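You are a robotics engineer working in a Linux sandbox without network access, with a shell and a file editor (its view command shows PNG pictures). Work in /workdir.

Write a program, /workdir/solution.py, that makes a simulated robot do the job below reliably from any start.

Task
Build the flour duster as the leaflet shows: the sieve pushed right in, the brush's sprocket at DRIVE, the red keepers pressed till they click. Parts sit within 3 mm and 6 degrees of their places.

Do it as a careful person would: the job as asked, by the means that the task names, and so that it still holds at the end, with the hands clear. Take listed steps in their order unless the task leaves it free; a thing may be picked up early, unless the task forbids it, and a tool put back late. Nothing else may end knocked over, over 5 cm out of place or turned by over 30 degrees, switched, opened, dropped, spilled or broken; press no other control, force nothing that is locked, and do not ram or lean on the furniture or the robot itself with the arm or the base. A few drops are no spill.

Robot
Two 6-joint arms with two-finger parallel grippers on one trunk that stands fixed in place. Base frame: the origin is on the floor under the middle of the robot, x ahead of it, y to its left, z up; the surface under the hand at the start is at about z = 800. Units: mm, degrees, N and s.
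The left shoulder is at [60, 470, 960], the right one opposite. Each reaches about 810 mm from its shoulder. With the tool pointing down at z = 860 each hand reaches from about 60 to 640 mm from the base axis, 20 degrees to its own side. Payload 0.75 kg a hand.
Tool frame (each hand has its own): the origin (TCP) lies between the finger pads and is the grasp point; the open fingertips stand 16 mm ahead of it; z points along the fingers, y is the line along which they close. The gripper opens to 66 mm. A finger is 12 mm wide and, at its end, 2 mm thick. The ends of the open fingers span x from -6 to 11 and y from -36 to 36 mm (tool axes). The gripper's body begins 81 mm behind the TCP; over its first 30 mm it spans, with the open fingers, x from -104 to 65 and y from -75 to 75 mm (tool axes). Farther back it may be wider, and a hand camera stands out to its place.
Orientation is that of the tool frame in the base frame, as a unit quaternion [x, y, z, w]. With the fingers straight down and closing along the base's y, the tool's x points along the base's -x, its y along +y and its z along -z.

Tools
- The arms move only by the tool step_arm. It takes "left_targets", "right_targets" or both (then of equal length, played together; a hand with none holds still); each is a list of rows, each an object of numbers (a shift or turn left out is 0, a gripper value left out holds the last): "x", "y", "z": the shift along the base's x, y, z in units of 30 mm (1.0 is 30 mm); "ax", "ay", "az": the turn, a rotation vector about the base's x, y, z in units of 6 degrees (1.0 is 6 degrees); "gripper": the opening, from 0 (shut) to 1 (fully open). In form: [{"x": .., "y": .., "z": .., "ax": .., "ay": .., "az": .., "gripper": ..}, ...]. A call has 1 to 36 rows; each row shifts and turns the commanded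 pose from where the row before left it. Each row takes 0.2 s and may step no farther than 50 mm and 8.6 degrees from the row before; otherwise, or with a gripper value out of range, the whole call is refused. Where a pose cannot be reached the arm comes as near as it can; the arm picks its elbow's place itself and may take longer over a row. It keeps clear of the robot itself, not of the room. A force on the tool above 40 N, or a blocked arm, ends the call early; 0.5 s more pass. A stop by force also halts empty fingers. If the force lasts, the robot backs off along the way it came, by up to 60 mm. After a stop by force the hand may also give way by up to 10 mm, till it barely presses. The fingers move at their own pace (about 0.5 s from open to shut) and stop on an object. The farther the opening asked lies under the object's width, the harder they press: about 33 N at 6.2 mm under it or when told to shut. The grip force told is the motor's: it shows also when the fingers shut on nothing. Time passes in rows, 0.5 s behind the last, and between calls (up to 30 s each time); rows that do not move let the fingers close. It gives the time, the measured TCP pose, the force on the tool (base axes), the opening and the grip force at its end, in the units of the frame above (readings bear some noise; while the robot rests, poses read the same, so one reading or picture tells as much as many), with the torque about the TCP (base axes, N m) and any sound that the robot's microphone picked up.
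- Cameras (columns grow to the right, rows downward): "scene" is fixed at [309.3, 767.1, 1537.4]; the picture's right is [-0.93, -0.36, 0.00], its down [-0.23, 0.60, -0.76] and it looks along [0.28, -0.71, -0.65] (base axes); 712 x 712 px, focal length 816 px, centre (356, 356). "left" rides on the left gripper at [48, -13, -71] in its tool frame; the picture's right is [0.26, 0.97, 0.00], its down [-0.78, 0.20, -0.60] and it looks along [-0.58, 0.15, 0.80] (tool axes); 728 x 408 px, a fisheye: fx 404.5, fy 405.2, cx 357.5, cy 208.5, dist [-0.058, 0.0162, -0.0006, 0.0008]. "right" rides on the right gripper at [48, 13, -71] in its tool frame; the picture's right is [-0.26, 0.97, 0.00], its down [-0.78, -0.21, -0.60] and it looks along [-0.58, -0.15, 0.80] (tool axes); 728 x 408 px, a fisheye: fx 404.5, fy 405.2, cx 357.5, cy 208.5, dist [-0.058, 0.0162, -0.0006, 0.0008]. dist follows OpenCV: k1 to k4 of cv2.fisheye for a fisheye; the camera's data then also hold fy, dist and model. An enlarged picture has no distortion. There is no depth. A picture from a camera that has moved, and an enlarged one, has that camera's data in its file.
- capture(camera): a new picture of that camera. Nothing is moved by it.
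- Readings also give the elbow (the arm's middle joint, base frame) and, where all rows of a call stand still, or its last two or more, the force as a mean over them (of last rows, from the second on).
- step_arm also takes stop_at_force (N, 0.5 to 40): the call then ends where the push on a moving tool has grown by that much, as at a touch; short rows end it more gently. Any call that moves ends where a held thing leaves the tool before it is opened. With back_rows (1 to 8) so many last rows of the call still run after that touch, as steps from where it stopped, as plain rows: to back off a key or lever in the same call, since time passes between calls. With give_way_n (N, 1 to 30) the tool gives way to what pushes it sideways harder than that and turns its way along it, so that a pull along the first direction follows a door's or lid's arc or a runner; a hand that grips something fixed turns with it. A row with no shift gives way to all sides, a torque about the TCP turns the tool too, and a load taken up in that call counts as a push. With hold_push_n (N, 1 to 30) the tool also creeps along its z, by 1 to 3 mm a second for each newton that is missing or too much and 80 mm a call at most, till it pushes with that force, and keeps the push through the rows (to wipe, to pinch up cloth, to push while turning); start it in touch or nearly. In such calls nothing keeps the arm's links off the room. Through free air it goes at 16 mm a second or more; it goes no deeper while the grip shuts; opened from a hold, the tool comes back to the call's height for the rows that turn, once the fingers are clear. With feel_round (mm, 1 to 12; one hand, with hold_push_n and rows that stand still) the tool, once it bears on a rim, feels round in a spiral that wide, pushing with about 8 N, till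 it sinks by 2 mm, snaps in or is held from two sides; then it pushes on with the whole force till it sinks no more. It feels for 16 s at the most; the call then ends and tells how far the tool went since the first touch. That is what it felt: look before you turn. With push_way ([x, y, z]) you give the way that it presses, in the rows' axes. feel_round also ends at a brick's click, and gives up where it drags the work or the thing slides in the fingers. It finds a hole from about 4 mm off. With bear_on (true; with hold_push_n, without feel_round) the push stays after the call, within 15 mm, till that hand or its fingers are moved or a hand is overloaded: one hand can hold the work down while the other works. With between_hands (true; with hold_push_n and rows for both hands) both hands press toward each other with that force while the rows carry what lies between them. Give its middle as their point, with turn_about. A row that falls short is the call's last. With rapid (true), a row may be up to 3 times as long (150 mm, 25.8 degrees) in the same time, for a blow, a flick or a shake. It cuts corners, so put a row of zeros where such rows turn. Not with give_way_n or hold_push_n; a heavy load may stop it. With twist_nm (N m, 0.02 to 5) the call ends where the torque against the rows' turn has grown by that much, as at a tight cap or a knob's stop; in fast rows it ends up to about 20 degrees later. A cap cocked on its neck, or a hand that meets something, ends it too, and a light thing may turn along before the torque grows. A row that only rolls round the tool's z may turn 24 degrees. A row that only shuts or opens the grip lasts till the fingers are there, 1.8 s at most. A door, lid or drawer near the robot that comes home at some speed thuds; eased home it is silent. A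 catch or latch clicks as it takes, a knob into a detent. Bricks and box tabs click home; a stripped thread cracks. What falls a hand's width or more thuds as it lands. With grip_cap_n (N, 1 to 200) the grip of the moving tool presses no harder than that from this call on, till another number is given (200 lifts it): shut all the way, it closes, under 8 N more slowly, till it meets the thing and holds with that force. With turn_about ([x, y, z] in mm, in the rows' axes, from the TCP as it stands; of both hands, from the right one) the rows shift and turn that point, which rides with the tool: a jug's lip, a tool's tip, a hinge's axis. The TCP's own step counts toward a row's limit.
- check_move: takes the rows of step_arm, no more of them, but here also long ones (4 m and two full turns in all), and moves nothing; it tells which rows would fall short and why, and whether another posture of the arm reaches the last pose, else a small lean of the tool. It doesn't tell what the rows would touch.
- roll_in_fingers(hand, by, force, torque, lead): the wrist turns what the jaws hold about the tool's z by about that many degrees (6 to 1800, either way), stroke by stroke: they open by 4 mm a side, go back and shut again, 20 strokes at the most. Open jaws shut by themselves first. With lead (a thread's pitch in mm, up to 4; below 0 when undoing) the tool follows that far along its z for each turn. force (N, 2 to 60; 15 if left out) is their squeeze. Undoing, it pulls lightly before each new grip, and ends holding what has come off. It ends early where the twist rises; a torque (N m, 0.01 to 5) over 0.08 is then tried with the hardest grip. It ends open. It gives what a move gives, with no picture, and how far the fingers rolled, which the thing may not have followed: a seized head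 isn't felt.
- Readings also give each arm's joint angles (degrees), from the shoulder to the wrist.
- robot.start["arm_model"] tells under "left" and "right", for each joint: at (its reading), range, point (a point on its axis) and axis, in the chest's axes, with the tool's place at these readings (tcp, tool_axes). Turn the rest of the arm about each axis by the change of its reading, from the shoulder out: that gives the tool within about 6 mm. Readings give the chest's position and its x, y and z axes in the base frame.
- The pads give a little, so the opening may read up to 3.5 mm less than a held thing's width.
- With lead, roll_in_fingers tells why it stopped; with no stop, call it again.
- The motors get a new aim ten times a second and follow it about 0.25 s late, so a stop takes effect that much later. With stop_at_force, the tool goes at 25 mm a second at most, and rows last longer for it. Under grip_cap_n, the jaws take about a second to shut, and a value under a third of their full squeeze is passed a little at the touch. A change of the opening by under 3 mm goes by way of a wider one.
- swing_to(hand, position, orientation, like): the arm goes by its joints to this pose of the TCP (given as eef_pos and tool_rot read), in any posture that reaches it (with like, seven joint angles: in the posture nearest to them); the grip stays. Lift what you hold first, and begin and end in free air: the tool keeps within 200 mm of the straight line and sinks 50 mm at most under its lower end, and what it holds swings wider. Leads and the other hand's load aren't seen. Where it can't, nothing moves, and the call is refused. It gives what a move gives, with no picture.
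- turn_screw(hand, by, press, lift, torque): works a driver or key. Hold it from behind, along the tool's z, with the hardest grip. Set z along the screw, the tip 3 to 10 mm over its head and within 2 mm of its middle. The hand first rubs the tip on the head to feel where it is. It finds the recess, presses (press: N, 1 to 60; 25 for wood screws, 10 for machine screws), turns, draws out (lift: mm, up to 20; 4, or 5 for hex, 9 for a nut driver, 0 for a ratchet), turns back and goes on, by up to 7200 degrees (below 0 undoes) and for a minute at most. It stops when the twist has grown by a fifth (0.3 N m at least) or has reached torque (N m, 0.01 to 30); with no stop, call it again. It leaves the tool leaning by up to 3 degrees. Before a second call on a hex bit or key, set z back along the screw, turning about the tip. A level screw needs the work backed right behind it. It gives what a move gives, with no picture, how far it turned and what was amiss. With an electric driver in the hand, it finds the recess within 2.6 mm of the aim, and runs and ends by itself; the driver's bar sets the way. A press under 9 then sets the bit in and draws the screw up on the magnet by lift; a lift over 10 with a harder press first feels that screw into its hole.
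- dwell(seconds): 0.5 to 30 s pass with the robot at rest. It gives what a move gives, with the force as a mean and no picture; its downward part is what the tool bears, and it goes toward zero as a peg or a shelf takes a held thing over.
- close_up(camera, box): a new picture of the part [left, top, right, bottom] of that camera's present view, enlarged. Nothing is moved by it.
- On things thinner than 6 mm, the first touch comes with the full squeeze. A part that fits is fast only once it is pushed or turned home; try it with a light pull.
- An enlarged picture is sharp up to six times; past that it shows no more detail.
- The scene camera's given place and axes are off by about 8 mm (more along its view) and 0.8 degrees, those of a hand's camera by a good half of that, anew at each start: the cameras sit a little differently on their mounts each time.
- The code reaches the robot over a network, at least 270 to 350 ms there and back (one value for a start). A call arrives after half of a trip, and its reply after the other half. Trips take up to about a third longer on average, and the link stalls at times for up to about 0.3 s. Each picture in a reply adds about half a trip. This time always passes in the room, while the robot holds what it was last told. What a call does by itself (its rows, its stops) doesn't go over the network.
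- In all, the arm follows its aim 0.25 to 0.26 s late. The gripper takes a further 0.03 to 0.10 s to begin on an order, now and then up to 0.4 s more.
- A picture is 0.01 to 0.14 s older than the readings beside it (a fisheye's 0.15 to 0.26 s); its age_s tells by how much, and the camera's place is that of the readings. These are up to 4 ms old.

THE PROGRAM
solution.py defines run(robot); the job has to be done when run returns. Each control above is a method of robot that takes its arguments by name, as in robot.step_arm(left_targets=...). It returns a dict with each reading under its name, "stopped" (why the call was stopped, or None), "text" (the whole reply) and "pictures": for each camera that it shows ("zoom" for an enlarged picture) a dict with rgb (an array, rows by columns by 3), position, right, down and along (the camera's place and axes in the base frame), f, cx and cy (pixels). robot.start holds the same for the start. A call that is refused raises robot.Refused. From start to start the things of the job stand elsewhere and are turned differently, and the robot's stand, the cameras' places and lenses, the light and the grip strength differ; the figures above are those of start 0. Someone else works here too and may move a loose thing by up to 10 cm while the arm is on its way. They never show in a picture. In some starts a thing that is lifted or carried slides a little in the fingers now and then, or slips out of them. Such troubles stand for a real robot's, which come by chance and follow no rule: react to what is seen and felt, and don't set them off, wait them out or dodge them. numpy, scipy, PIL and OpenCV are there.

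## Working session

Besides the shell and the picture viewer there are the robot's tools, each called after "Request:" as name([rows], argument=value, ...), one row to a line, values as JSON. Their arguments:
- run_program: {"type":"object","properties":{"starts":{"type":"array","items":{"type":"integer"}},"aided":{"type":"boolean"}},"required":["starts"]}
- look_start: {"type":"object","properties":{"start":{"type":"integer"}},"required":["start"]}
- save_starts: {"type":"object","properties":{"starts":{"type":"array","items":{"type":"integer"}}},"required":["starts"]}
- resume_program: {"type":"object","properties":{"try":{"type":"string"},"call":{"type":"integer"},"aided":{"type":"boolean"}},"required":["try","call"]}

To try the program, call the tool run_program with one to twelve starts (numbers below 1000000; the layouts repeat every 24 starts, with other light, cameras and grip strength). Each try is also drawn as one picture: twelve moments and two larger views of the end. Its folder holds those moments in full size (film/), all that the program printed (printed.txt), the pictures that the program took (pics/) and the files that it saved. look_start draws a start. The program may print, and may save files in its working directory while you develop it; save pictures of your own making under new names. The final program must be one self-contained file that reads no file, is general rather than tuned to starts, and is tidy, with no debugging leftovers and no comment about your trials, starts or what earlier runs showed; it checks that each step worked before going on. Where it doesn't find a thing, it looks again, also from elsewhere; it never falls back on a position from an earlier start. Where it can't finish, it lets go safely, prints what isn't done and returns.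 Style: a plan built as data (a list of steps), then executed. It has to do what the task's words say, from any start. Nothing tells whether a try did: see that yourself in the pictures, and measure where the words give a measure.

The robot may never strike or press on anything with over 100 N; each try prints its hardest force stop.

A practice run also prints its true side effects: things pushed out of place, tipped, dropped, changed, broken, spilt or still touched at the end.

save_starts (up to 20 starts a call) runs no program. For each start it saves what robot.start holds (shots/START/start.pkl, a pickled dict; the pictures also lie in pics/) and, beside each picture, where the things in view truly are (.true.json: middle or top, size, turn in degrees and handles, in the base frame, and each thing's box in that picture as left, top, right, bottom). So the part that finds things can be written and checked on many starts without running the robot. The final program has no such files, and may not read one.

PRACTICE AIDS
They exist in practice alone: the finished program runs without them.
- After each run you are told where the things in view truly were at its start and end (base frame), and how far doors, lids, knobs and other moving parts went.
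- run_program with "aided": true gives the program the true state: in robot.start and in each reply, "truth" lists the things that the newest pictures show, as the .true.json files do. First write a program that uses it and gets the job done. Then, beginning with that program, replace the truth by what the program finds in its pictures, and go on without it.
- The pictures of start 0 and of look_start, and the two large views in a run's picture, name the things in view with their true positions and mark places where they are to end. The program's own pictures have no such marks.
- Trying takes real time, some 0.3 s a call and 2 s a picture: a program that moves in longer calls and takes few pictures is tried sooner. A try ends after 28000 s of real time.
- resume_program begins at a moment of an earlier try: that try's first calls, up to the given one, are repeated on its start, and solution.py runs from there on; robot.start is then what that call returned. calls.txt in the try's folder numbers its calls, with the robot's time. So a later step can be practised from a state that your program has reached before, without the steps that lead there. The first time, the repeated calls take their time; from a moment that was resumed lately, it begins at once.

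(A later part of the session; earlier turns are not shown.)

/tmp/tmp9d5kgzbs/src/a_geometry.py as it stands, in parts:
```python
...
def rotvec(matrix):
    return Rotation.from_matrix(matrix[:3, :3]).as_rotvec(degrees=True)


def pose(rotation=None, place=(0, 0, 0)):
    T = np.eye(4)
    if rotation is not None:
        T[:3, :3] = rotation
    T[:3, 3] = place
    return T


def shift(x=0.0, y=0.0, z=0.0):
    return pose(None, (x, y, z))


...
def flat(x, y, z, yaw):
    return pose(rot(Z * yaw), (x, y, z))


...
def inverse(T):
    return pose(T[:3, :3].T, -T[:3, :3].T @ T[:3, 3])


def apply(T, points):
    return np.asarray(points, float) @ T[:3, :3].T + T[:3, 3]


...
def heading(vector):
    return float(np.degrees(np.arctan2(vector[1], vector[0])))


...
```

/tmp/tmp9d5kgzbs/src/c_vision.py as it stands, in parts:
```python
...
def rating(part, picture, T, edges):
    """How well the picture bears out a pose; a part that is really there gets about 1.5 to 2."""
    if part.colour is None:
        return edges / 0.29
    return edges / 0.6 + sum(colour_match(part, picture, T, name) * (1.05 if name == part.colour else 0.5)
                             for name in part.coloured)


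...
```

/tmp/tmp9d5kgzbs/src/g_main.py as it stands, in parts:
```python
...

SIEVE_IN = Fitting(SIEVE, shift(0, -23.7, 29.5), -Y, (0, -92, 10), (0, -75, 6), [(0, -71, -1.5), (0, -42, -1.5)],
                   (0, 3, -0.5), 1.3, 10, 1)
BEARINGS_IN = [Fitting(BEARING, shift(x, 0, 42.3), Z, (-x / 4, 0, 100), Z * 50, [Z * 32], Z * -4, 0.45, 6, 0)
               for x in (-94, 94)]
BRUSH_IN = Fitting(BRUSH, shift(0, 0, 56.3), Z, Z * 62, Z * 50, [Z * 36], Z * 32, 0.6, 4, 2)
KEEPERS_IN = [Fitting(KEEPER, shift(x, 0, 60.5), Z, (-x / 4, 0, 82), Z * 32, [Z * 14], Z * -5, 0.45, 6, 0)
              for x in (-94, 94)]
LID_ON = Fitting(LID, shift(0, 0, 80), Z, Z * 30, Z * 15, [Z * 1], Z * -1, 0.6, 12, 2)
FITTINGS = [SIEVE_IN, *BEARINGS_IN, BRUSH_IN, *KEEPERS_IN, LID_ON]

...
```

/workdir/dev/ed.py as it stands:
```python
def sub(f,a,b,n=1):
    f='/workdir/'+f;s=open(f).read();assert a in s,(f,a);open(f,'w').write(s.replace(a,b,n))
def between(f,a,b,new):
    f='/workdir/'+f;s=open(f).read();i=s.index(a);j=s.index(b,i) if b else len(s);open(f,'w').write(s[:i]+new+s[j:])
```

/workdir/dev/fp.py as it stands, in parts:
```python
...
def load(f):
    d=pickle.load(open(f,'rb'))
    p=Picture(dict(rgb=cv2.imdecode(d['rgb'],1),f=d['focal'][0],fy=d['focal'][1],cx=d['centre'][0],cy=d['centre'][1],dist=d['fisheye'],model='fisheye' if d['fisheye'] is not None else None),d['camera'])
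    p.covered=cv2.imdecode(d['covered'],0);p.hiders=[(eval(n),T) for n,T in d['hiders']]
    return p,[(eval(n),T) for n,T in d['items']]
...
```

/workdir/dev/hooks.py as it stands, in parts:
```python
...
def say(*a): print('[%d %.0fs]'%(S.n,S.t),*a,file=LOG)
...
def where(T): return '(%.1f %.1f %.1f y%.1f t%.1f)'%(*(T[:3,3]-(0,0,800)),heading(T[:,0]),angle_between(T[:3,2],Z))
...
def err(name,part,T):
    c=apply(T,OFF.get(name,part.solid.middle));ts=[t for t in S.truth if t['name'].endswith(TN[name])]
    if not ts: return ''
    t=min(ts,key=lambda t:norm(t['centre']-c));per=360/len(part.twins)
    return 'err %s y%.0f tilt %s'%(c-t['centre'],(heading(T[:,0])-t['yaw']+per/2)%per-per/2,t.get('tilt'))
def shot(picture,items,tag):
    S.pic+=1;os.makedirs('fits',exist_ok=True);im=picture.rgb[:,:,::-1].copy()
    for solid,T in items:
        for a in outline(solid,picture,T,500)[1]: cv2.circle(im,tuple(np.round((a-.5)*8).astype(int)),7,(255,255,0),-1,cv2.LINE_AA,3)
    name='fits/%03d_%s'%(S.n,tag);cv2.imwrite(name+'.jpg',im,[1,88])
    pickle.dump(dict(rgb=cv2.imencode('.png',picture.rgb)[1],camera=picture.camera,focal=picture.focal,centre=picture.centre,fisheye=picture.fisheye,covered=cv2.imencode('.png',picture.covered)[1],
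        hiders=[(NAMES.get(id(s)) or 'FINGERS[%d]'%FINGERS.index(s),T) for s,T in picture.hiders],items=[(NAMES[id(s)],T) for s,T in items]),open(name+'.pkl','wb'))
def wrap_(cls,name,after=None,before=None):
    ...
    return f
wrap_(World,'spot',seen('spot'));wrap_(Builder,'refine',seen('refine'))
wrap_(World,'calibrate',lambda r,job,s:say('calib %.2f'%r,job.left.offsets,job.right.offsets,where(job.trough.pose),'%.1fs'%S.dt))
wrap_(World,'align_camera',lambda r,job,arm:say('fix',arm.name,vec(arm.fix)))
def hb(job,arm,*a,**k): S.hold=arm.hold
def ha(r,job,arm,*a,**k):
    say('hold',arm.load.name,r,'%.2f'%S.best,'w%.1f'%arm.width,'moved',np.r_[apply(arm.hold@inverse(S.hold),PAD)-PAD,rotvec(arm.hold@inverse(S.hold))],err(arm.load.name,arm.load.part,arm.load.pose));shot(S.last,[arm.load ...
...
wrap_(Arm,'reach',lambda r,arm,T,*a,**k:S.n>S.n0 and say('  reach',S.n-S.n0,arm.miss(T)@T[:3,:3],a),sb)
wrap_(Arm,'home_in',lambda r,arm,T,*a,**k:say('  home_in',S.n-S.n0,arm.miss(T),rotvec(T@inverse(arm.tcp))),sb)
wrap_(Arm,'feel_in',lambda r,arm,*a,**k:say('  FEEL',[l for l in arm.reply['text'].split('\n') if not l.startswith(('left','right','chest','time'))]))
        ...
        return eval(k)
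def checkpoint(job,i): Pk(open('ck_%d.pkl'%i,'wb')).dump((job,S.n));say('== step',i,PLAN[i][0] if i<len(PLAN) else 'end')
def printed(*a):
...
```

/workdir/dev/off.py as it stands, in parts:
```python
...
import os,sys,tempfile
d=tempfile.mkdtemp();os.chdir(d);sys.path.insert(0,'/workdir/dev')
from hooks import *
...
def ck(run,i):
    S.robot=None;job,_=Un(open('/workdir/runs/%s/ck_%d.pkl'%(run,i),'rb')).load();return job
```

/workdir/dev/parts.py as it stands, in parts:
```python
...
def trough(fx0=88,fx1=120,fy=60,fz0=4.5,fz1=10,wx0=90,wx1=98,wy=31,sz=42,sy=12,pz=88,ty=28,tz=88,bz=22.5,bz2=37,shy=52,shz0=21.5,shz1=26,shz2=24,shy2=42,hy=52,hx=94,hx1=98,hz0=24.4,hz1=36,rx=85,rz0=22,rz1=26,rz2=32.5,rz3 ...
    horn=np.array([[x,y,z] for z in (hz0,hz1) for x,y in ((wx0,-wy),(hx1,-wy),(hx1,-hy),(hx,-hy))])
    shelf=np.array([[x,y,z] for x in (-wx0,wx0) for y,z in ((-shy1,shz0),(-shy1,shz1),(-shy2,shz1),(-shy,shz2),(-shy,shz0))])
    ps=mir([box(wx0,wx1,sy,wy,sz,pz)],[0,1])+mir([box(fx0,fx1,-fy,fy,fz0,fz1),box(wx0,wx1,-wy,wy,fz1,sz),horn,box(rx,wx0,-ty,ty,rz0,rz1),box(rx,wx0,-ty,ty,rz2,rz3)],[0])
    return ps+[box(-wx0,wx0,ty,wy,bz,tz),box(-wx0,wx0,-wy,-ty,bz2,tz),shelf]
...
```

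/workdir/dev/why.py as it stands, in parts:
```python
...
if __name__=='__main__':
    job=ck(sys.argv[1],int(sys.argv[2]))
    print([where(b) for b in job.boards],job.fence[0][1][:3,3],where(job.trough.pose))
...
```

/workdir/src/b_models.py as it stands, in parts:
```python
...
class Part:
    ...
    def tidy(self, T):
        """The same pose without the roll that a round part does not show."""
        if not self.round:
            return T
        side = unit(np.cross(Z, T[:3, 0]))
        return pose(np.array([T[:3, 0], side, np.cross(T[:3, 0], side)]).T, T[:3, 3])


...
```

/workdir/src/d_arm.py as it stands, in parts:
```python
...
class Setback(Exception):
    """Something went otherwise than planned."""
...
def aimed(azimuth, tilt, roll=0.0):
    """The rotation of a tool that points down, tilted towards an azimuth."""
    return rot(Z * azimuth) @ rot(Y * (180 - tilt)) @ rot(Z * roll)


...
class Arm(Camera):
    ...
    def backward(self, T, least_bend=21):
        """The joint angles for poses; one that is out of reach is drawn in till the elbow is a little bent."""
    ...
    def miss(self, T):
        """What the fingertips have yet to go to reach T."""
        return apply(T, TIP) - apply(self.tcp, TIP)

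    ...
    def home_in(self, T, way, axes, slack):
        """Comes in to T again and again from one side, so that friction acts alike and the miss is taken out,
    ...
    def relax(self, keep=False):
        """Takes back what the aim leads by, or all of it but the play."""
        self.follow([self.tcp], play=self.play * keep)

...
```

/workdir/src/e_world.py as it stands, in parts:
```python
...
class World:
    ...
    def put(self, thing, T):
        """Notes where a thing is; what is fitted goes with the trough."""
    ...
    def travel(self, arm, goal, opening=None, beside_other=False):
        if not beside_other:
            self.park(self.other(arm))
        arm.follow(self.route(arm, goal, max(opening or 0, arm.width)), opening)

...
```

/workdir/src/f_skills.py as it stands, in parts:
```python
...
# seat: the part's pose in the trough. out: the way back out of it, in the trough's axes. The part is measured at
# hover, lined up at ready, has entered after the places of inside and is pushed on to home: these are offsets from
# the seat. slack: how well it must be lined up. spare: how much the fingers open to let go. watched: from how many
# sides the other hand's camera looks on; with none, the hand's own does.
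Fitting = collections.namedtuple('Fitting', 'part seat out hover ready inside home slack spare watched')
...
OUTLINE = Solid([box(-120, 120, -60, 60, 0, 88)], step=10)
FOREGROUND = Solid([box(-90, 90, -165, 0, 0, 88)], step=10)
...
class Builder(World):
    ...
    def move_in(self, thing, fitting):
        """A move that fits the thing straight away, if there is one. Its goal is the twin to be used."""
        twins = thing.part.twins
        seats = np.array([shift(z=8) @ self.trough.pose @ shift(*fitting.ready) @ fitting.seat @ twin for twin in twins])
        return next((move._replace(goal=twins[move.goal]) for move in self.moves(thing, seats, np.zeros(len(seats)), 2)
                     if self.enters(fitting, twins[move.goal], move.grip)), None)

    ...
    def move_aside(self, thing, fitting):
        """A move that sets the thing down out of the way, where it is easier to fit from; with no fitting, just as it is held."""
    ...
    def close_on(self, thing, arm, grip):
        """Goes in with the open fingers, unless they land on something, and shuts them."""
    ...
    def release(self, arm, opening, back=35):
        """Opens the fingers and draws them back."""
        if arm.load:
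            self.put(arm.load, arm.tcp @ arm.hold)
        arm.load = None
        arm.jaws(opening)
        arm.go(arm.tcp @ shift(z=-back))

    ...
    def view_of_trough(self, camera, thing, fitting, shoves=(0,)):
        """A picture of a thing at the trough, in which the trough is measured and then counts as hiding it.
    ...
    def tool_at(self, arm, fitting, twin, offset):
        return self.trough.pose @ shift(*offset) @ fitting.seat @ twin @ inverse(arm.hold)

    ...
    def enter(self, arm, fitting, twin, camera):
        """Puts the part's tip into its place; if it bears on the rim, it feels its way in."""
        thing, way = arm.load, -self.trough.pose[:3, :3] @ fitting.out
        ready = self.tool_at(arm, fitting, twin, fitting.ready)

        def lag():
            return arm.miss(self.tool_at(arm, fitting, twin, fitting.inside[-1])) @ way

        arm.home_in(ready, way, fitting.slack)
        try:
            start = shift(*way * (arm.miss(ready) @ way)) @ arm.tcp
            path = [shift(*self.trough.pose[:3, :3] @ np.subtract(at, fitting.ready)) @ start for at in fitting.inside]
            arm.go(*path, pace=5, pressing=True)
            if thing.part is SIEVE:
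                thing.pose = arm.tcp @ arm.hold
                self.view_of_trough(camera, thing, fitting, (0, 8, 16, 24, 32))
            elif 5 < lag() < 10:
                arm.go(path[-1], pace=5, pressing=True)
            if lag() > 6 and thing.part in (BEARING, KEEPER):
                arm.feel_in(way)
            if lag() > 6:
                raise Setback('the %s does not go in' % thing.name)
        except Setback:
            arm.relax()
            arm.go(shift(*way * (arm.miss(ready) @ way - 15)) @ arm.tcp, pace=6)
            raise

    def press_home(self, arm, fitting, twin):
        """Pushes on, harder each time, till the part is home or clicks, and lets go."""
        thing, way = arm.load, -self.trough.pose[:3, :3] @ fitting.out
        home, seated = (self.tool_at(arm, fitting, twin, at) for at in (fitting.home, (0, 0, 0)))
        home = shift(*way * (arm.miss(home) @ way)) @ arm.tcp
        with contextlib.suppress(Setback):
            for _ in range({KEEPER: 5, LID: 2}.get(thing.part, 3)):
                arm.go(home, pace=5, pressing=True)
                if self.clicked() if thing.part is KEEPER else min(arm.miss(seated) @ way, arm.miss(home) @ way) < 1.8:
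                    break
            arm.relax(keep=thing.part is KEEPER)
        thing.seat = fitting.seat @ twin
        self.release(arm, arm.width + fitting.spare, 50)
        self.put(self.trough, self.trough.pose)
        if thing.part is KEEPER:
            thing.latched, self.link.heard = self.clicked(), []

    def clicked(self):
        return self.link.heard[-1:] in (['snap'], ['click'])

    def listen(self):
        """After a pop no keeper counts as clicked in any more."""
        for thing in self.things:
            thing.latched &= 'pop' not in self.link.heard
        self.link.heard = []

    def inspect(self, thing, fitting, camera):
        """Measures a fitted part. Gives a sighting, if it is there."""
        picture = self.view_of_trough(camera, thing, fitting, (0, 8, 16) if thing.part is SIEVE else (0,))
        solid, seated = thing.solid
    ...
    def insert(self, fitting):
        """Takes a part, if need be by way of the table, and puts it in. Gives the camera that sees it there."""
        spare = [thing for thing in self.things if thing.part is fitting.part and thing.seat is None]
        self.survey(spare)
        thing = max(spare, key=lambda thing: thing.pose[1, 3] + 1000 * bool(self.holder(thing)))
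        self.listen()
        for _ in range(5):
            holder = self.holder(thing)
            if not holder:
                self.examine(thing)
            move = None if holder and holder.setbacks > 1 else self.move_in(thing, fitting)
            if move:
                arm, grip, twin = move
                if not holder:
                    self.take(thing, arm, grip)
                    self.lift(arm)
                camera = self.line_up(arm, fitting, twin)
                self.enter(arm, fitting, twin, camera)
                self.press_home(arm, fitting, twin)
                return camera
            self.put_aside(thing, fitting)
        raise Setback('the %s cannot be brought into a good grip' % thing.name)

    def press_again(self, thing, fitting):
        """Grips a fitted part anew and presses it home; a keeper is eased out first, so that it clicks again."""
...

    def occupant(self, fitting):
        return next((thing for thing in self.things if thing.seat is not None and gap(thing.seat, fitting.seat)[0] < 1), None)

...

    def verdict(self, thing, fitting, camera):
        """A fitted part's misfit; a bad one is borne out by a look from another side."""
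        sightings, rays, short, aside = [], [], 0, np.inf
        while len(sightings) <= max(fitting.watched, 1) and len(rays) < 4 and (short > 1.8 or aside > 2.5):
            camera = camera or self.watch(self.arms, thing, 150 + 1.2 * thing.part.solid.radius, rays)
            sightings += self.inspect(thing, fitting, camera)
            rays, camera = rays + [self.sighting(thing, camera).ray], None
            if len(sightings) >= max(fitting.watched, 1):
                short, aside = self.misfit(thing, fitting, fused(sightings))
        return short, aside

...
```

```bash
cd /workdir; cat src/c_vision.py; ls runs | tail -30; df -h /workdir | tail -1
```

```text
from b_models import *
# ---------------------------------------------------------------- pictures and model fitting


def ramp(value, low, high):
    return np.clip((value - low) / (high - low), 0, 1)


class Picture:
    """A picture with its lens, its camera's pose and what stands in front of it."""

    def __init__(self, data, camera):
        self.rgb, self.camera = np.asarray(data['rgb']), camera
        self.focal = np.array([data['f'], data.get('fy', data['f'])], float)
        self.centre = np.array([data['cx'], data['cy']], float)
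        self.fisheye = data['dist'] if data.get('model') == 'fisheye' else None
        self.size = np.array(self.rgb.shape[1::-1])
        self.tone = cv2.GaussianBlur(np.sqrt(self.rgb.astype(np.float32) + 10) * 16, (0, 0), 0.8)
        self.covered = np.zeros(self.rgb.shape[:2], np.uint8)
        self.masks, self.hiders = {}, []

    def bent(self, angle):
        return angle * np.polyval([*self.fisheye[::-1], 1], angle * angle)

    def pixels(self, points):
        """Where points given in the camera's axes appear."""
        if self.fisheye is None:
            scale = 1 / np.maximum(points[..., 2:], 1e-3)
        else:
            aside = np.linalg.norm(points[..., :2], axis=-1, keepdims=True) + 1e-9
            scale = self.bent(np.arctan2(aside, points[..., 2:])) / aside
        return self.centre + self.focal * points[..., :2] * scale

    def project(self, points):
        return self.pixels(apply(inverse(self.camera), points))

    def rays(self, pixels):
        """The directions of pixels in the base frame."""
        flat_on = (np.asarray(pixels, float) - self.centre) / self.focal
        if self.fisheye is not None:
            aside = np.linalg.norm(flat_on, axis=-1, keepdims=True) + 1e-9
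            angles = np.linspace(0, 1.5, 150)
            flat_on = flat_on / aside * np.tan(np.interp(aside, self.bent(angles), angles))
        return unit(np.concatenate([flat_on, np.ones_like(flat_on[..., :1])], -1)) @ self.camera[:3, :3].T

    def on_plane(self, pixels, height):
        rays, eye = self.rays(pixels), self.camera[:3, 3]
        return eye + rays * (height - eye[2]) / np.minimum(rays[..., 2:], -1e-3)

    def shows(self, pixels, border=3):
        inside = ((pixels > border) & (pixels < self.size - border)).all(-1)
        at = np.clip(pixels, 0, self.size - 1).astype(int)
        return inside & (self.covered[at[..., 1], at[..., 0]] == 0)

    def scale(self, place):
        """Pixels to the millimetre at a place."""
        return self.focal[0] / max(apply(inverse(self.camera), place)[2] if self.fisheye is None
                                   else norm(place - self.camera[:3, 3]), 20)

    def paint(self, canvas, pieces, T, shrink=1.0, origin=0):
        seen = inverse(self.camera) @ T
        for piece in pieces:
            points = apply(seen, piece)
            if points[:, 2].min() > 1:
                outline = np.clip((self.pixels(points) * shrink - origin - 0.5) * 8, -1e5, 1e5).astype(np.int32)
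                cv2.fillConvexPoly(canvas, cv2.convexHull(outline), 1, shift=3)
        return canvas

    def cover(self, pieces, T, border=4):
        """Marks the part of the picture that these pieces hide."""
        area = self.paint(np.zeros_like(self.covered), pieces, T)
        self.covered |= cv2.dilate(area, np.ones((2 * border + 1,) * 2, np.uint8))

    def mask(self, colour):
        """How much each pixel looks like the colour, from 0 to 1."""
        if colour not in self.masks:
            r, g, b = cv2.split(cv2.GaussianBlur(self.rgb.astype(np.float32), (0, 0), 0.8) + 12)
            low, high = np.minimum(np.minimum(r, g), b), np.maximum(np.maximum(r, g), b)
            self.masks[colour] = {
                'red': lambda: ramp(r / np.maximum(g, b), 1.3, 1.7) * ramp(r, 60, 85),
                'blue': lambda: ramp(b / r, 1.35, 1.7) * ramp(b / g, 1.15, 1.35) * ramp(b, 45, 70),
                'tan': lambda: np.maximum(ramp(np.minimum(r, g), 250, 260), ramp(r / b, 1.15, 1.3) * ramp(r / g, 0.88, 0.96)
                                          * ramp(g / b, 1.05, 1.15) * ramp(r, 60, 90)),
                'gold': lambda: ramp(r / b, 1.6, 2.1) * ramp(g / b, 1.3, 1.6) * ramp(r / g, 0.95, 1.05),
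                'green': lambda: ramp(g / r, 1.25, 1.5) * ramp(g / b, 1.03, 1.15) * ramp(b / r, 0.85, 1.0) * ramp(g, 45, 65),
                'white': lambda: ramp(low / high, 0.62, 0.78) * ramp(low, 75, 125),
            }[colour]().astype(np.float32)
        return self.masks[colour]


def sample(image, pixels):
    at = (pixels - 0.5).astype(np.float32)
    return cv2.remap(image, at[..., 0], at[..., 1], cv2.INTER_LINEAR, borderMode=cv2.BORDER_REPLICATE)


def outline(solid, picture, T, most):
    """The solid's edge points that the picture shows: their numbers, pixels and normals."""
    eye, seen = picture.camera[:3, 3], inverse(picture.camera) @ T
    points = apply(seen, solid.points)
    within = (points[:, 2] > 10) & picture.shows(picture.pixels(points))
    index = thinned(solid.edges_seen(apply(inverse(T), eye), 2 * most, within), most)
    for other, place in picture.hiders:
        index = index[~other.hides(apply(inverse(place) @ T, solid.points[index]), apply(inverse(place), eye), 0.3)]
    pixels = picture.pixels(apply(seen, solid.points[index]))
    along = unit(picture.pixels(apply(seen, solid.points[index] + 0.1 * solid.along[index])) - pixels)
    return index, pixels, along[:, ::-1] * (-1, 1)


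def edges_near(solid, picture, index, pixels, normals, reach, keep=5):
    """For each edge point, the offsets and strengths of the picture's edges along its normal."""
    steps = np.arange(-int(reach) - 2, int(reach) + 3)
    line = pixels[:, None] + normals[:, None] * steps[:, None]
    along = normals[:, None, ::-1] * (-1, 1)
    tones = np.array([sample(picture.tone, line + aside * along) for aside in (-3, -1, 1, 3)])
    slopes = (tones[:, :, 2:] - tones[:, :, :-2]) / 3.5
    mean = slopes.mean(0)
    slope = np.sqrt(np.einsum('nsc,nsc->ns', mean, mean))
    uneven = np.sqrt(np.einsum('ansc,ansc->ns', slopes - mean, slopes - mean) / 4)
    before, here, after = slope[:, :-2], slope[:, 1:-1], slope[:, 2:]
    strength = np.where((here > before) & (here >= after), np.maximum(here - uneven[:, 1:-1] - 0.4, 0), 0)
    strength = strength / (strength + np.float32(3)) * picture.shows(line[:, 2:-2], 0)
    for colour in set(solid.colours) - {None}:
        rows = np.array([c == colour for c in solid.colours])[solid.owner[index]]
        if rows.any():
            like = sample(picture.mask(colour), line[rows])
            strength[rows] *= 0.1 + 0.9 * np.maximum(like[:, :-4], like[:, 4:])
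    offset = steps[2:-2] + 0.5 * (before - after) / np.minimum(before - 2 * here + after, -1e-6)
    best = np.argsort(-strength, 1)[:, :keep]
    return np.take_along_axis(np.clip(offset, -reach - 1, reach + 1), best, 1), np.take_along_axis(strength, best, 1)


def fit(solid, picture, T, doubt, about, tries=24, seed=0):
    """Lays the solid's edges on the picture's. T is right within doubt: three shifts along the axes
    of about and three turns round them. Gives the pose and how well the edges match."""
    doubt, chance, moved = np.array(doubt, float), np.random.default_rng(seed), np.zeros(6)
    held = inverse(about) @ T
    for share in (1, 0.5, 0.2, 0, 0):
        index, pixels, normals = outline(solid, picture, T, 300 if share else 600)
        if len(index) < 15:
            return T, 0.0
        J = np.stack([((picture.project(apply(nudge(about, moved + step) @ held, solid.points[index])) - pixels) * normals).sum(1)
                      for step in np.eye(6) * 0.01], 1) * 100
        fine = max(0.7, 0.22 * picture.scale(apply(T, solid.middle)))
        spread = share * np.sqrt(np.mean((J * doubt) ** 2) * 6)
        offset, strength = edges_near(solid, picture, index, pixels, normals, min(2 * spread + 4 * fine, 70))
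        steps = chance.normal(size=(tries if share else 1, 6)) * doubt * share * 0.8
        steps[0] = 0
        for width in np.geomspace(max(spread / 3, 1.5 * fine), max(spread / 12, fine), 9 if share else 4):
            miss = (offset - (steps @ J.T)[..., None]).astype(np.float32) / np.float32(width)
            match = strength * np.exp(-0.5 * np.minimum(miss * miss, 60))
            belief = match / (match.sum(2, keepdims=True) + 0.15) * (40 / len(index) / width ** 2)
            normal = (J.T * belief.sum(2)[:, None]) @ J + np.diag(doubt ** -2.0)
            pull = (belief * offset).sum(2) @ J - moved / doubt ** 2
            steps = np.linalg.solve(normal, pull[..., None])[..., 0]
        scores = match.max(2).mean(1) - 0.002 * (((steps + moved) / doubt) ** 2).sum(1)
        moved = moved + steps[scores.argmax()]
        T = nudge(about, moved) @ held
    return T, float(scores.max())


def best_of(fits):
    return max(fits, key=lambda found: found[1])


def close_fit(solid, picture, T, doubt, about):
    return best_of(fit(solid, picture, T, doubt, about, 36, seed) for seed in range(3))


def free_fit(solid, picture, T, doubt, rounds=4):
    """Fits again from the best pose so far till the match grows no better. doubt: mm across
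    and along the view, degrees round the axes across it and round the view."""
    score = -1.0
    for seed in range(rounds):
        middle = apply(T, solid.middle)
        ray = unit(middle - picture.camera[:3, 3])
        across = unit(np.cross(picture.camera[:3, 1], ray))
        about = pose(np.array([across, np.cross(ray, across), ray]).T, middle)
        other, match = fit(solid, picture, T, np.array(doubt)[[0, 0, 1, 2, 2, 3]], about, 36 if seed else 24, seed)
        gain = match - score
        if gain > 0:
            T, score = other, match
        if gain < 0.01:
            break
    return T, score


def search(part, picture, place, span, rotations):
    """Slides the part, in each of these rotations, over the picture within span of a place.
    Gives (score, pose) for each rotation, best first."""
    solid, eye = part.solid, picture.camera[:3, 3]
    shrink = min(1.0, 30 / solid.radius / picture.scale(place))
    slide = int(span * picture.scale(place) * shrink) + 1
    half = 48 + slide
    origin = picture.project(place) * shrink - half

    def window(image, border):
        blurred = cv2.GaussianBlur(image, (0, 0), 0.45 / shrink)
        return cv2.warpAffine(blurred, np.c_[np.eye(2) * shrink, shrink / 2 - 0.5 - origin], (2 * half,) * 2,
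                              borderMode=border)

    free = window((picture.covered == 0).astype(np.float32), cv2.BORDER_CONSTANT)
    tone = window(picture.tone, cv2.BORDER_REPLICATE)
    dx, dy = cv2.Sobel(tone, -1, 1, 0) / 8, cv2.Sobel(tone, -1, 0, 1) / 8
    slopes = np.array([np.linalg.norm(dx * np.cos(a) + dy * np.sin(a), axis=2) for a in np.arange(8) * np.pi / 8])
    maps = [cv2.GaussianBlur(np.maximum(s - 0.8 * t, 0) / (s + 8) * free, (0, 0), 0.8)
            for s, t in zip(slopes, np.roll(slopes, 4, 0))]
    maps = np.lib.stride_tricks.sliding_window_view(np.array(maps, np.float32), (2 * slide + 1,) * 2, (1, 2))
    if part.colour:
        colour = (window(picture.mask(part.colour), cv2.BORDER_REPLICATE) - 0.5) * free
    found = []
    for R in rotations:
        T = pose(R, place - R @ solid.middle)
        index = solid.edges_seen(apply(inverse(T), eye), 150)
        points = apply(T, solid.points[index])
        pixels = picture.project(points)
        along = picture.project(points + solid.along[index] @ R.T) - pixels
        way = np.round(np.arctan2(along[:, 1], along[:, 0]) / np.pi * 8 + 4).astype(int) % 8
        at = np.clip(pixels * shrink - origin - slide, 0, 95).astype(int)
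        scores = maps[way, at[:, 1], at[:, 0]].mean(0)
        if part.colour:
            area = picture.paint(np.zeros((96, 96), np.uint8), part.coloured[part.colour], T, shrink, origin + slide)
            ring = cv2.dilate(area, np.ones((7, 7), np.uint8)) - area
            kernel = (area / max(area.sum(), 1) - ring / max(ring.sum(), 1)).astype(np.float32)
            scores = scores + 0.6 * cv2.matchTemplate(colour, kernel, cv2.TM_CCORR)
        row, column = np.unravel_index(scores.argmax(), scores.shape)
        middle = picture.on_plane(picture.project(place) + (np.array([column, row]) - slide) / shrink, place[2])
        found.append((float(scores.max()), pose(R, middle - R @ solid.middle)))
    return sorted(found, key=lambda f: -f[0])


def colour_match(part, picture, T, name):
    """One of the part's colours within its outline less that just outside, from -1 to 1."""
    shrink = min(1.0, 60 / part.solid.radius / picture.scale(T[:3, 3]))
    size = tuple((picture.size * shrink).astype(int))
    area = picture.paint(np.zeros(size[::-1], np.uint8), part.coloured[name], T, shrink)
    ring = cv2.dilate(area, np.ones((9, 9), np.uint8)) - area
    free = cv2.resize(picture.covered, size, interpolation=cv2.INTER_NEAREST) == 0
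    colour = cv2.resize(picture.mask(name), size, interpolation=cv2.INTER_AREA)
    inside, outside = colour[(area > 0) & free], colour[(ring > 0) & free]
    return float(inside.mean() - outside.mean()) if len(inside) > 0.2 * area.sum() and len(outside) else 0.0


def rating(part, picture, T, edges):
    """How well the picture bears out a pose; a part that is really there gets about 1.5 to 2."""
    if part.colour is None:
        return edges / 0.29
    return edges / 0.6 + sum(colour_match(part, picture, T, name) * (1.05 if name == part.colour else 0.5)
                             for name in part.coloured)


def track(part, picture, T, doubt, rounds=3):
    """The rating and pose of a part that is known to be near T."""
    T, edges = free_fit(part.solid, picture, T, doubt, rounds)
    return rating(part, picture, T, edges), T


def recognise(part, picture, place, span):
    """The rating and pose of a part that lies within span of a place, whichever way round."""
    small = part.solid.radius < 50
    rough, fine = ((1.5, 8, 7, 7), (1, 4, 4, 4)) if small else ((4, 14, 4, 4), (2, 6, 2, 2))
    guesses = search(part, picture, place, span, part.rotations)[:6 if small else 3]
    best = max((track(part, picture, T, rough, 1) for _, T in guesses), key=first)
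    best = track(part, picture, best[1], fine)
    for _ in range(2):
        rivals = [track(part, picture, best[1] @ other, fine, 2) for other in part.lookalikes]
        best, last = max([best] + rivals, key=lambda found: found[0] + 0.06 * found[1][2, 2]), best
        if best is last:
            break
    return best


def blobs(part, picture):
    """Places on the table where the picture shows about as much of the part's colour as the part has."""
    mask = picture.mask(part.colour) * (picture.covered == 0)
    if part.colour == 'white':
        grey = cv2.GaussianBlur(picture.rgb.min(2), (0, 0), 0.8)
        mask = mask * (cv2.morphologyEx(grey, cv2.MORPH_TOPHAT, np.ones((41, 41), np.uint8)) > 45)
    mask = cv2.morphologyEx((mask > 0.4).astype(np.uint8), cv2.MORPH_CLOSE, np.ones((3, 3), np.uint8))
    _, _, stats, middles = cv2.connectedComponentsWithStats(mask)
    found = []
    for area, middle in zip(stats[1:, cv2.CC_STAT_AREA], middles[1:]):
        place = picture.on_plane(middle + 0.5, TABLE + 20)
        odd = abs(np.log(area / picture.scale(place) ** 2 / part.area))
        if odd < 1.3 and 200 < place[0] < 830 and abs(place[1]) < 620:
            found.append((odd, place))
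    return [place for _, place in sorted(found, key=first)]


def boards_in(picture):
    """The poses of the green boards."""
    mask = cv2.morphologyEx((picture.mask('green') > 0.5).astype(np.uint8), cv2.MORPH_OPEN, np.ones((3, 3), np.uint8))
    points = picture.on_plane(np.argwhere(mask)[:, ::-1] + 0.5, TABLE + 5)[:, :2]
    points = points[(points[:, 0] > 350) & (points[:, 0] < 900) & (np.abs(points[:, 1]) < 600)]
    found = []
    while len(points) > 2000:
        best = (0,)
        for yaw in np.arange(0, 90, 1.5):
            R = rot(Z * yaw)[:2, :2]
            turned = points @ R
            origin = turned.min(0) - 140
            cells = ((turned - origin) / 3).astype(int)
            counts = np.zeros(cells.max(0) + 48, np.float32)
            np.add.at(counts, tuple(cells.T), 1)
            inside = sum(cv2.boxFilter(counts, -1, (side, side), normalize=False) for side in (83, 87, 91))
            at = np.unravel_index(inside.argmax(), inside.shape)
            best = max(best, (inside[at], yaw, *(R @ (origin + 3 * np.array(at) + 1.5))))
        T = flat(best[2], best[3], TABLE, best[1])
        taken = np.abs((points - T[:2, 3]) @ T[:2, :2]).max(1) < 150
        if taken.sum() / picture.scale(T[:3, 3]) ** 2 < 10000:
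            break
        found.append(T)
        points = points[~taken]
    return found
012_start4
012_start9
013_start10
013_start2
013_start5
014_start10
014_start13
014_start2
015_start13
016_start13
017_start13
018_start13
019_start13
020_start13
021_start13
022_start13
023_start13
024_start13
025_start0
025_start1
025_start10
025_start11
025_start15
025_start16
025_start19
025_start22
025_start3
025_start4
025_start5
025_start7
/dev/vda        252G  6.3G   75G   8% /
```

View /workdir/start0/pics/000_scene.png

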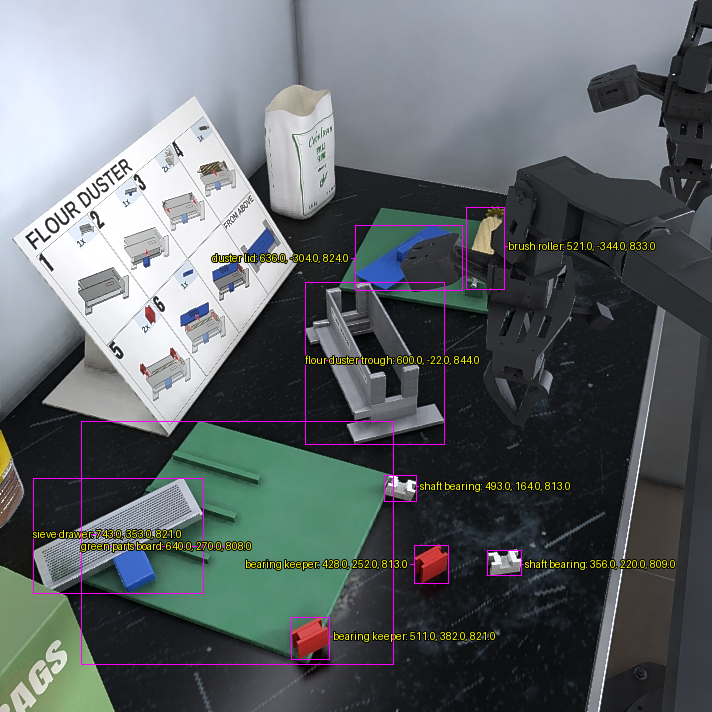

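```bash
cd /workdir; cat > /tmp/e1.py <<'EOF'
import sys; sys.path.insert(0,'/workdir/dev')
from ed import *
F='src/f_skills.py'
sub(F,"""        arm.home_in(ready, way, fitting.slack)
        try:""","""        arm.home_in(ready, way, self.trough.pose[:3, :3], fitting.slack)
        try:""")
sub(F,"""            arm.relax(keep=thing.part is KEEPER)
        thing.seat = fitting.seat @ twin
        self.release(arm, arm.width + fitting.spare, 50)
        self.put(self.trough, self.trough.pose)
        if thing.part is KEEPER:
            thing.latched, self.link.heard = self.clicked(), []
""","""            arm.relax(keep=thing.part is KEEPER)
        self.leave(arm, fitting, twin)
        if thing.part is KEEPER:
            thing.latched, self.link.heard = self.clicked(), []

    def lay_in(self, arm, fitting, twin):
        \"\"\"Lines a part up as low over its place as the fingers can go, and lets it sink in.\"\"\"
        if not arm.home_in(self.tool_at(arm, fitting, twin, fitting.ready), -Z, self.trough.pose[:3, :3], fitting.slack):
            raise Setback('the %s cannot be held steady over its place' % arm.load.name)
        self.leave(arm, fitting, twin)

    def leave(self, arm, fitting, twin):
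        \"\"\"Lets go of a part that is in.\"\"\"
        if arm.emptied:
            raise Setback('the %s has slipped out of the fingers' % arm.load.name)
        arm.load.seat = fitting.seat @ twin
        self.release(arm, arm.width + fitting.spare, 50)
        self.put(self.trough, self.trough.pose)
""")
sub(F,"""                self.enter(arm, fitting, twin, camera)
                self.press_home(arm, fitting, twin)
                return camera""","""                if fitting.inside:
                    self.enter(arm, fitting, twin, camera)
                    self.press_home(arm, fitting, twin)
                else:
                    self.lay_in(arm, fitting, twin)
                return camera""")
sub(F,"""    def occupant(self, fitting):""","""    def centre_brush(self, thing, fitting):
        \"\"\"Takes the brush by its sprocket and slides it along till its shoulders are between the bearings.\"\"\"
        moves = self.moves(thing, np.array([self.trough.pose @ thing.seat]), np.zeros(1), 3, SPROCKET_GRIPS)
        if not moves:
            raise Setback('no hand reaches the sprocket')
        arm, grip, _ = moves[0]
        seen = inverse(self.trough.pose) @ thing.pose
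        self.travel(arm, thing.pose @ grip.pose @ shift(z=-38), grip.opening)
        self.view_of_trough(arm, thing, fitting)
        thing.pose = self.trough.pose @ seen
        self.close_on(thing, arm, grip)
        along = self.trough.pose[:3, 0] * -np.sign(seen[0, 3])
        goal = shift(*along * abs(seen[0, 3])) @ arm.tcp
        for _ in range(4):
            if arm.miss(goal) @ along > 0.7:
                arm.go(goal, pace=2, pressing=True)
        self.leave(arm, fitting._replace(spare=12), np.eye(4))

    def occupant(self, fitting):""")
between(F,"""            self.listen()
            if aside > 2.5 or short""","""    def verdict(""","""            self.listen()
            if short < 1.8 and aside < 2.5 and (thing.latched or thing.part is not KEEPER):
                thing.pose = self.trough.pose @ thing.seat
                return
            if thing.part is BRUSH and short < 15 and aside < 12:
                self.centre_brush(thing, fitting)
            elif aside < 2.5 and thing.part not in (BRUSH, LID):
                self.press_again(thing, fitting)
            else:
                thing.seat = None
                break
            camera = None
        if thing.part is not BRUSH:
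            thing.seat = None
        raise Setback('the %s does not sit in its place' % thing.name)

""")
sub(F,"""# hover, lined up at ready, has entered after the places of inside and is pushed on to home: these are offsets from
# the seat. slack: how well it must be lined up. spare: how much the fingers open to let go. watched: from how many
# sides the other hand's camera looks on; with none, the hand's own does.""",
"""# hover, lined up at ready, has entered after the places of inside and is pushed on to home: these are offsets from
# the seat; with no inside it is let go at ready. slack: how well it must be lined up. spare: how much the fingers
# open to let go. watched: from how many sides the other hand's camera looks on; with none, the hand's own does.""")
G='src/g_main.py'
between(G,"SIEVE_IN =","FITTINGS =","""SIEVE_IN = Fitting(SIEVE, shift(0, -23.7, 29.5), -Y, (0, -92, 10), (0, -75, 6), [(0, -71, -1.5), (0, -42, -1.5)],
                   (0, 3, -0.5), (1.3, 4, 1.3), 10, 1)
BEARINGS_IN = [Fitting(BEARING, shift(x, 0, 42.3), Z, (-x / 4, 0, 100), Z * 50, [Z * 32], Z * -4, (0.4, 0.4, 4), 6, 0)
               for x in (-94, 94)]
BRUSH_IN = Fitting(BRUSH, shift(0, 0, 56.3), Z, Z * 62, Z * 35.5, [], Z * 32, (0.7, 2, 3.5), 4, 2)
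KEEPERS_IN = [Fitting(KEEPER, shift(x, 0, 60.5), Z, (-x / 4, 0, 82), Z * 32, [Z * 14], Z * -5, (0.4, 0.4, 4), 6, 0)
              for x in (-94, 94)]
LID_ON = Fitting(LID, shift(0, 0, 80), Z, Z * 30, Z * 15, [Z * 1], Z * -1, (0.6, 0.6, 4), 12, 2)
""")
H='dev/hooks.py'
sub(H,"wrap_(World,'spot',seen('spot'));wrap_(Builder,'refine',seen('refine'))","""wrap_(World,'spot',seen('spot'))
def ff(r,solid,picture,T0,*a,**k):
    thing=sys._getframe(2).f_locals['thing']
    say('refine',thing.name,'edges %.2f rating %.2f'%(r[1],rating(thing.part,picture,r[0],r[1])),where(r[0]),'moved %.1f %.1f'%gap(T0,thing.part.tidy(r[0])),err(thing.name,thing.part,r[0]));shot(picture,[(solid,r[0])],'refine_'+thing.name)
wrap_(f_skills,'free_fit',ff)""")
sub(H,"wrap_(Arm,'home_in',lambda r,arm,T,*a,**k:say('  home_in',S.n-S.n0,arm.miss(T),rotvec(T@inverse(arm.tcp))),sb)",
"wrap_(Arm,'home_in',lambda r,arm,T,way,axes,*a,**k:say('  home_in',r,S.n-S.n0,arm.miss(T)@axes,rotvec(T@inverse(arm.tcp))),sb)\nwrap_(Builder,'centre_brush',None,lambda *a:say('CENTRE BRUSH'))\nwrap_(Builder,'press_again',None,lambda *a:say('PRESS AGAIN'))")
sub(H,"def ck(" if False else "def checkpoint(job,i):","def checkpoint(job,i):")
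EOF
python /tmp/e1.py; grep -n "NEAR_EDGE\|refine" src/*.py; cat >> dev/off.py <<'EOF'
def ckr(run,i):
    job=ck(run,i)
    if not hasattr(job,'room') or job.room is None:
        board=max(job.boards,key=lambda T:T[1,3]);job.room=flat(*board[:3,3],(heading(board[:,0])+45)%90-45)
    job.fence=[(STORES,job.room)]
    for arm in job.arms: arm.home=pose(aimed(0,0),(150,260*arm.sign,1060))
    job.reserved=[(OUTLINE,job.trough.pose),(FOREGROUND,job.trough.pose)]
    return job
EOF
sed -i 's/job=ck(sys/job=ckr(sys/' dev/why.py
cat > dev/t30.py <<'EOF'
from off import *
import time
for run,i,name in (('025_start0',5,'sieve'),('025_start22',5,'sieve'),('025_start15',4,'keeper'),('025_start5',7,'bearing'),('025_start10',7,'bearing'),('025_start11',7,'bearing')):
    job=ckr(run,i)
    if i==4: job.reserved=[(OUTLINE,job.work),(FOREGROUND,job.work)]
    for t in job.things:
        if t.name==name and t.seat is None:
            f=next(f for f in FITTINGS if f.part is t.part)
            t0=time.time()
            m=job.move_in(t,f) if i>4 else None
            try:
                arm,g,place=job.move_aside(t,f)
                print(run,name,where(t.pose),'direct' if m else '',arm.name,g.width,apply(g.pose,PAD).round(),'q',arm.backward(t.pose@g.pose).round(),'->',where(place),'%.1fs'%(time.time()-t0))
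            except Setback as e: print(run,name,where(t.pose),e,'%.1fs'%(time.time()-t0))
EOF
cd dev; python t30.py
```

```text
025_start0 sieve (742.9 361.3 17.7 y-127.9 t8.2)  left 3 [72. -9. 12.] q [-27.  66.  34.  47.  73. -94.] -> (370.0 420.0 -0.5 y-105.0 t0.0) 0.6s
025_start22 sieve (799.5 388.9 8.8 y24.4 t0.7)  left 3 [-72.  -9.  12.] q [-18.  59.  49.  42.  45. -66.] -> (405.0 420.0 -0.5 y-120.0 t0.0) 0.5s
025_start15 keeper (476.5 107.3 8.1 y-153.1 t91.0)  left 32 [-7.  0. 14.] q [-42.  48.  59.   6.  70. -73.] -> (288.3 286.8 7.6 y-30.0 t90.0) 0.9s
025_start15 keeper (415.2 77.8 0.1 y33.4 t0.3)  left 15.2 [ 0.  0. 22.] q [-48.  38.  77.  -1.  58.  10.] -> (440.0 245.0 0.0 y60.0 t0.0) 0.8s
025_start5 bearing (622.7 51.1 0.2 y100.6 t0.8)  left 32 [-0.  0.  9.] q [-32.  57.  55. -36.  30.  49.] -> (440.0 245.0 0.0 y30.0 t0.0) 0.5s
025_start10 bearing (575.0 23.4 0.2 y-4.6 t0.6)  left 15.2 [0. 0. 9.] q [-31.  62.  46. -46.  51.  75.] -> (440.0 280.0 0.0 y120.0 t0.0) 0.8s
025_start11 bearing (509.1 201.9 7.7 y119.7 t90.1)  left 32 [-7.  0.  9.] q [-32.  42.  71.   0.  67.  97.] -> (292.1 354.6 7.6 y-30.0 t90.0) 1.3s
```

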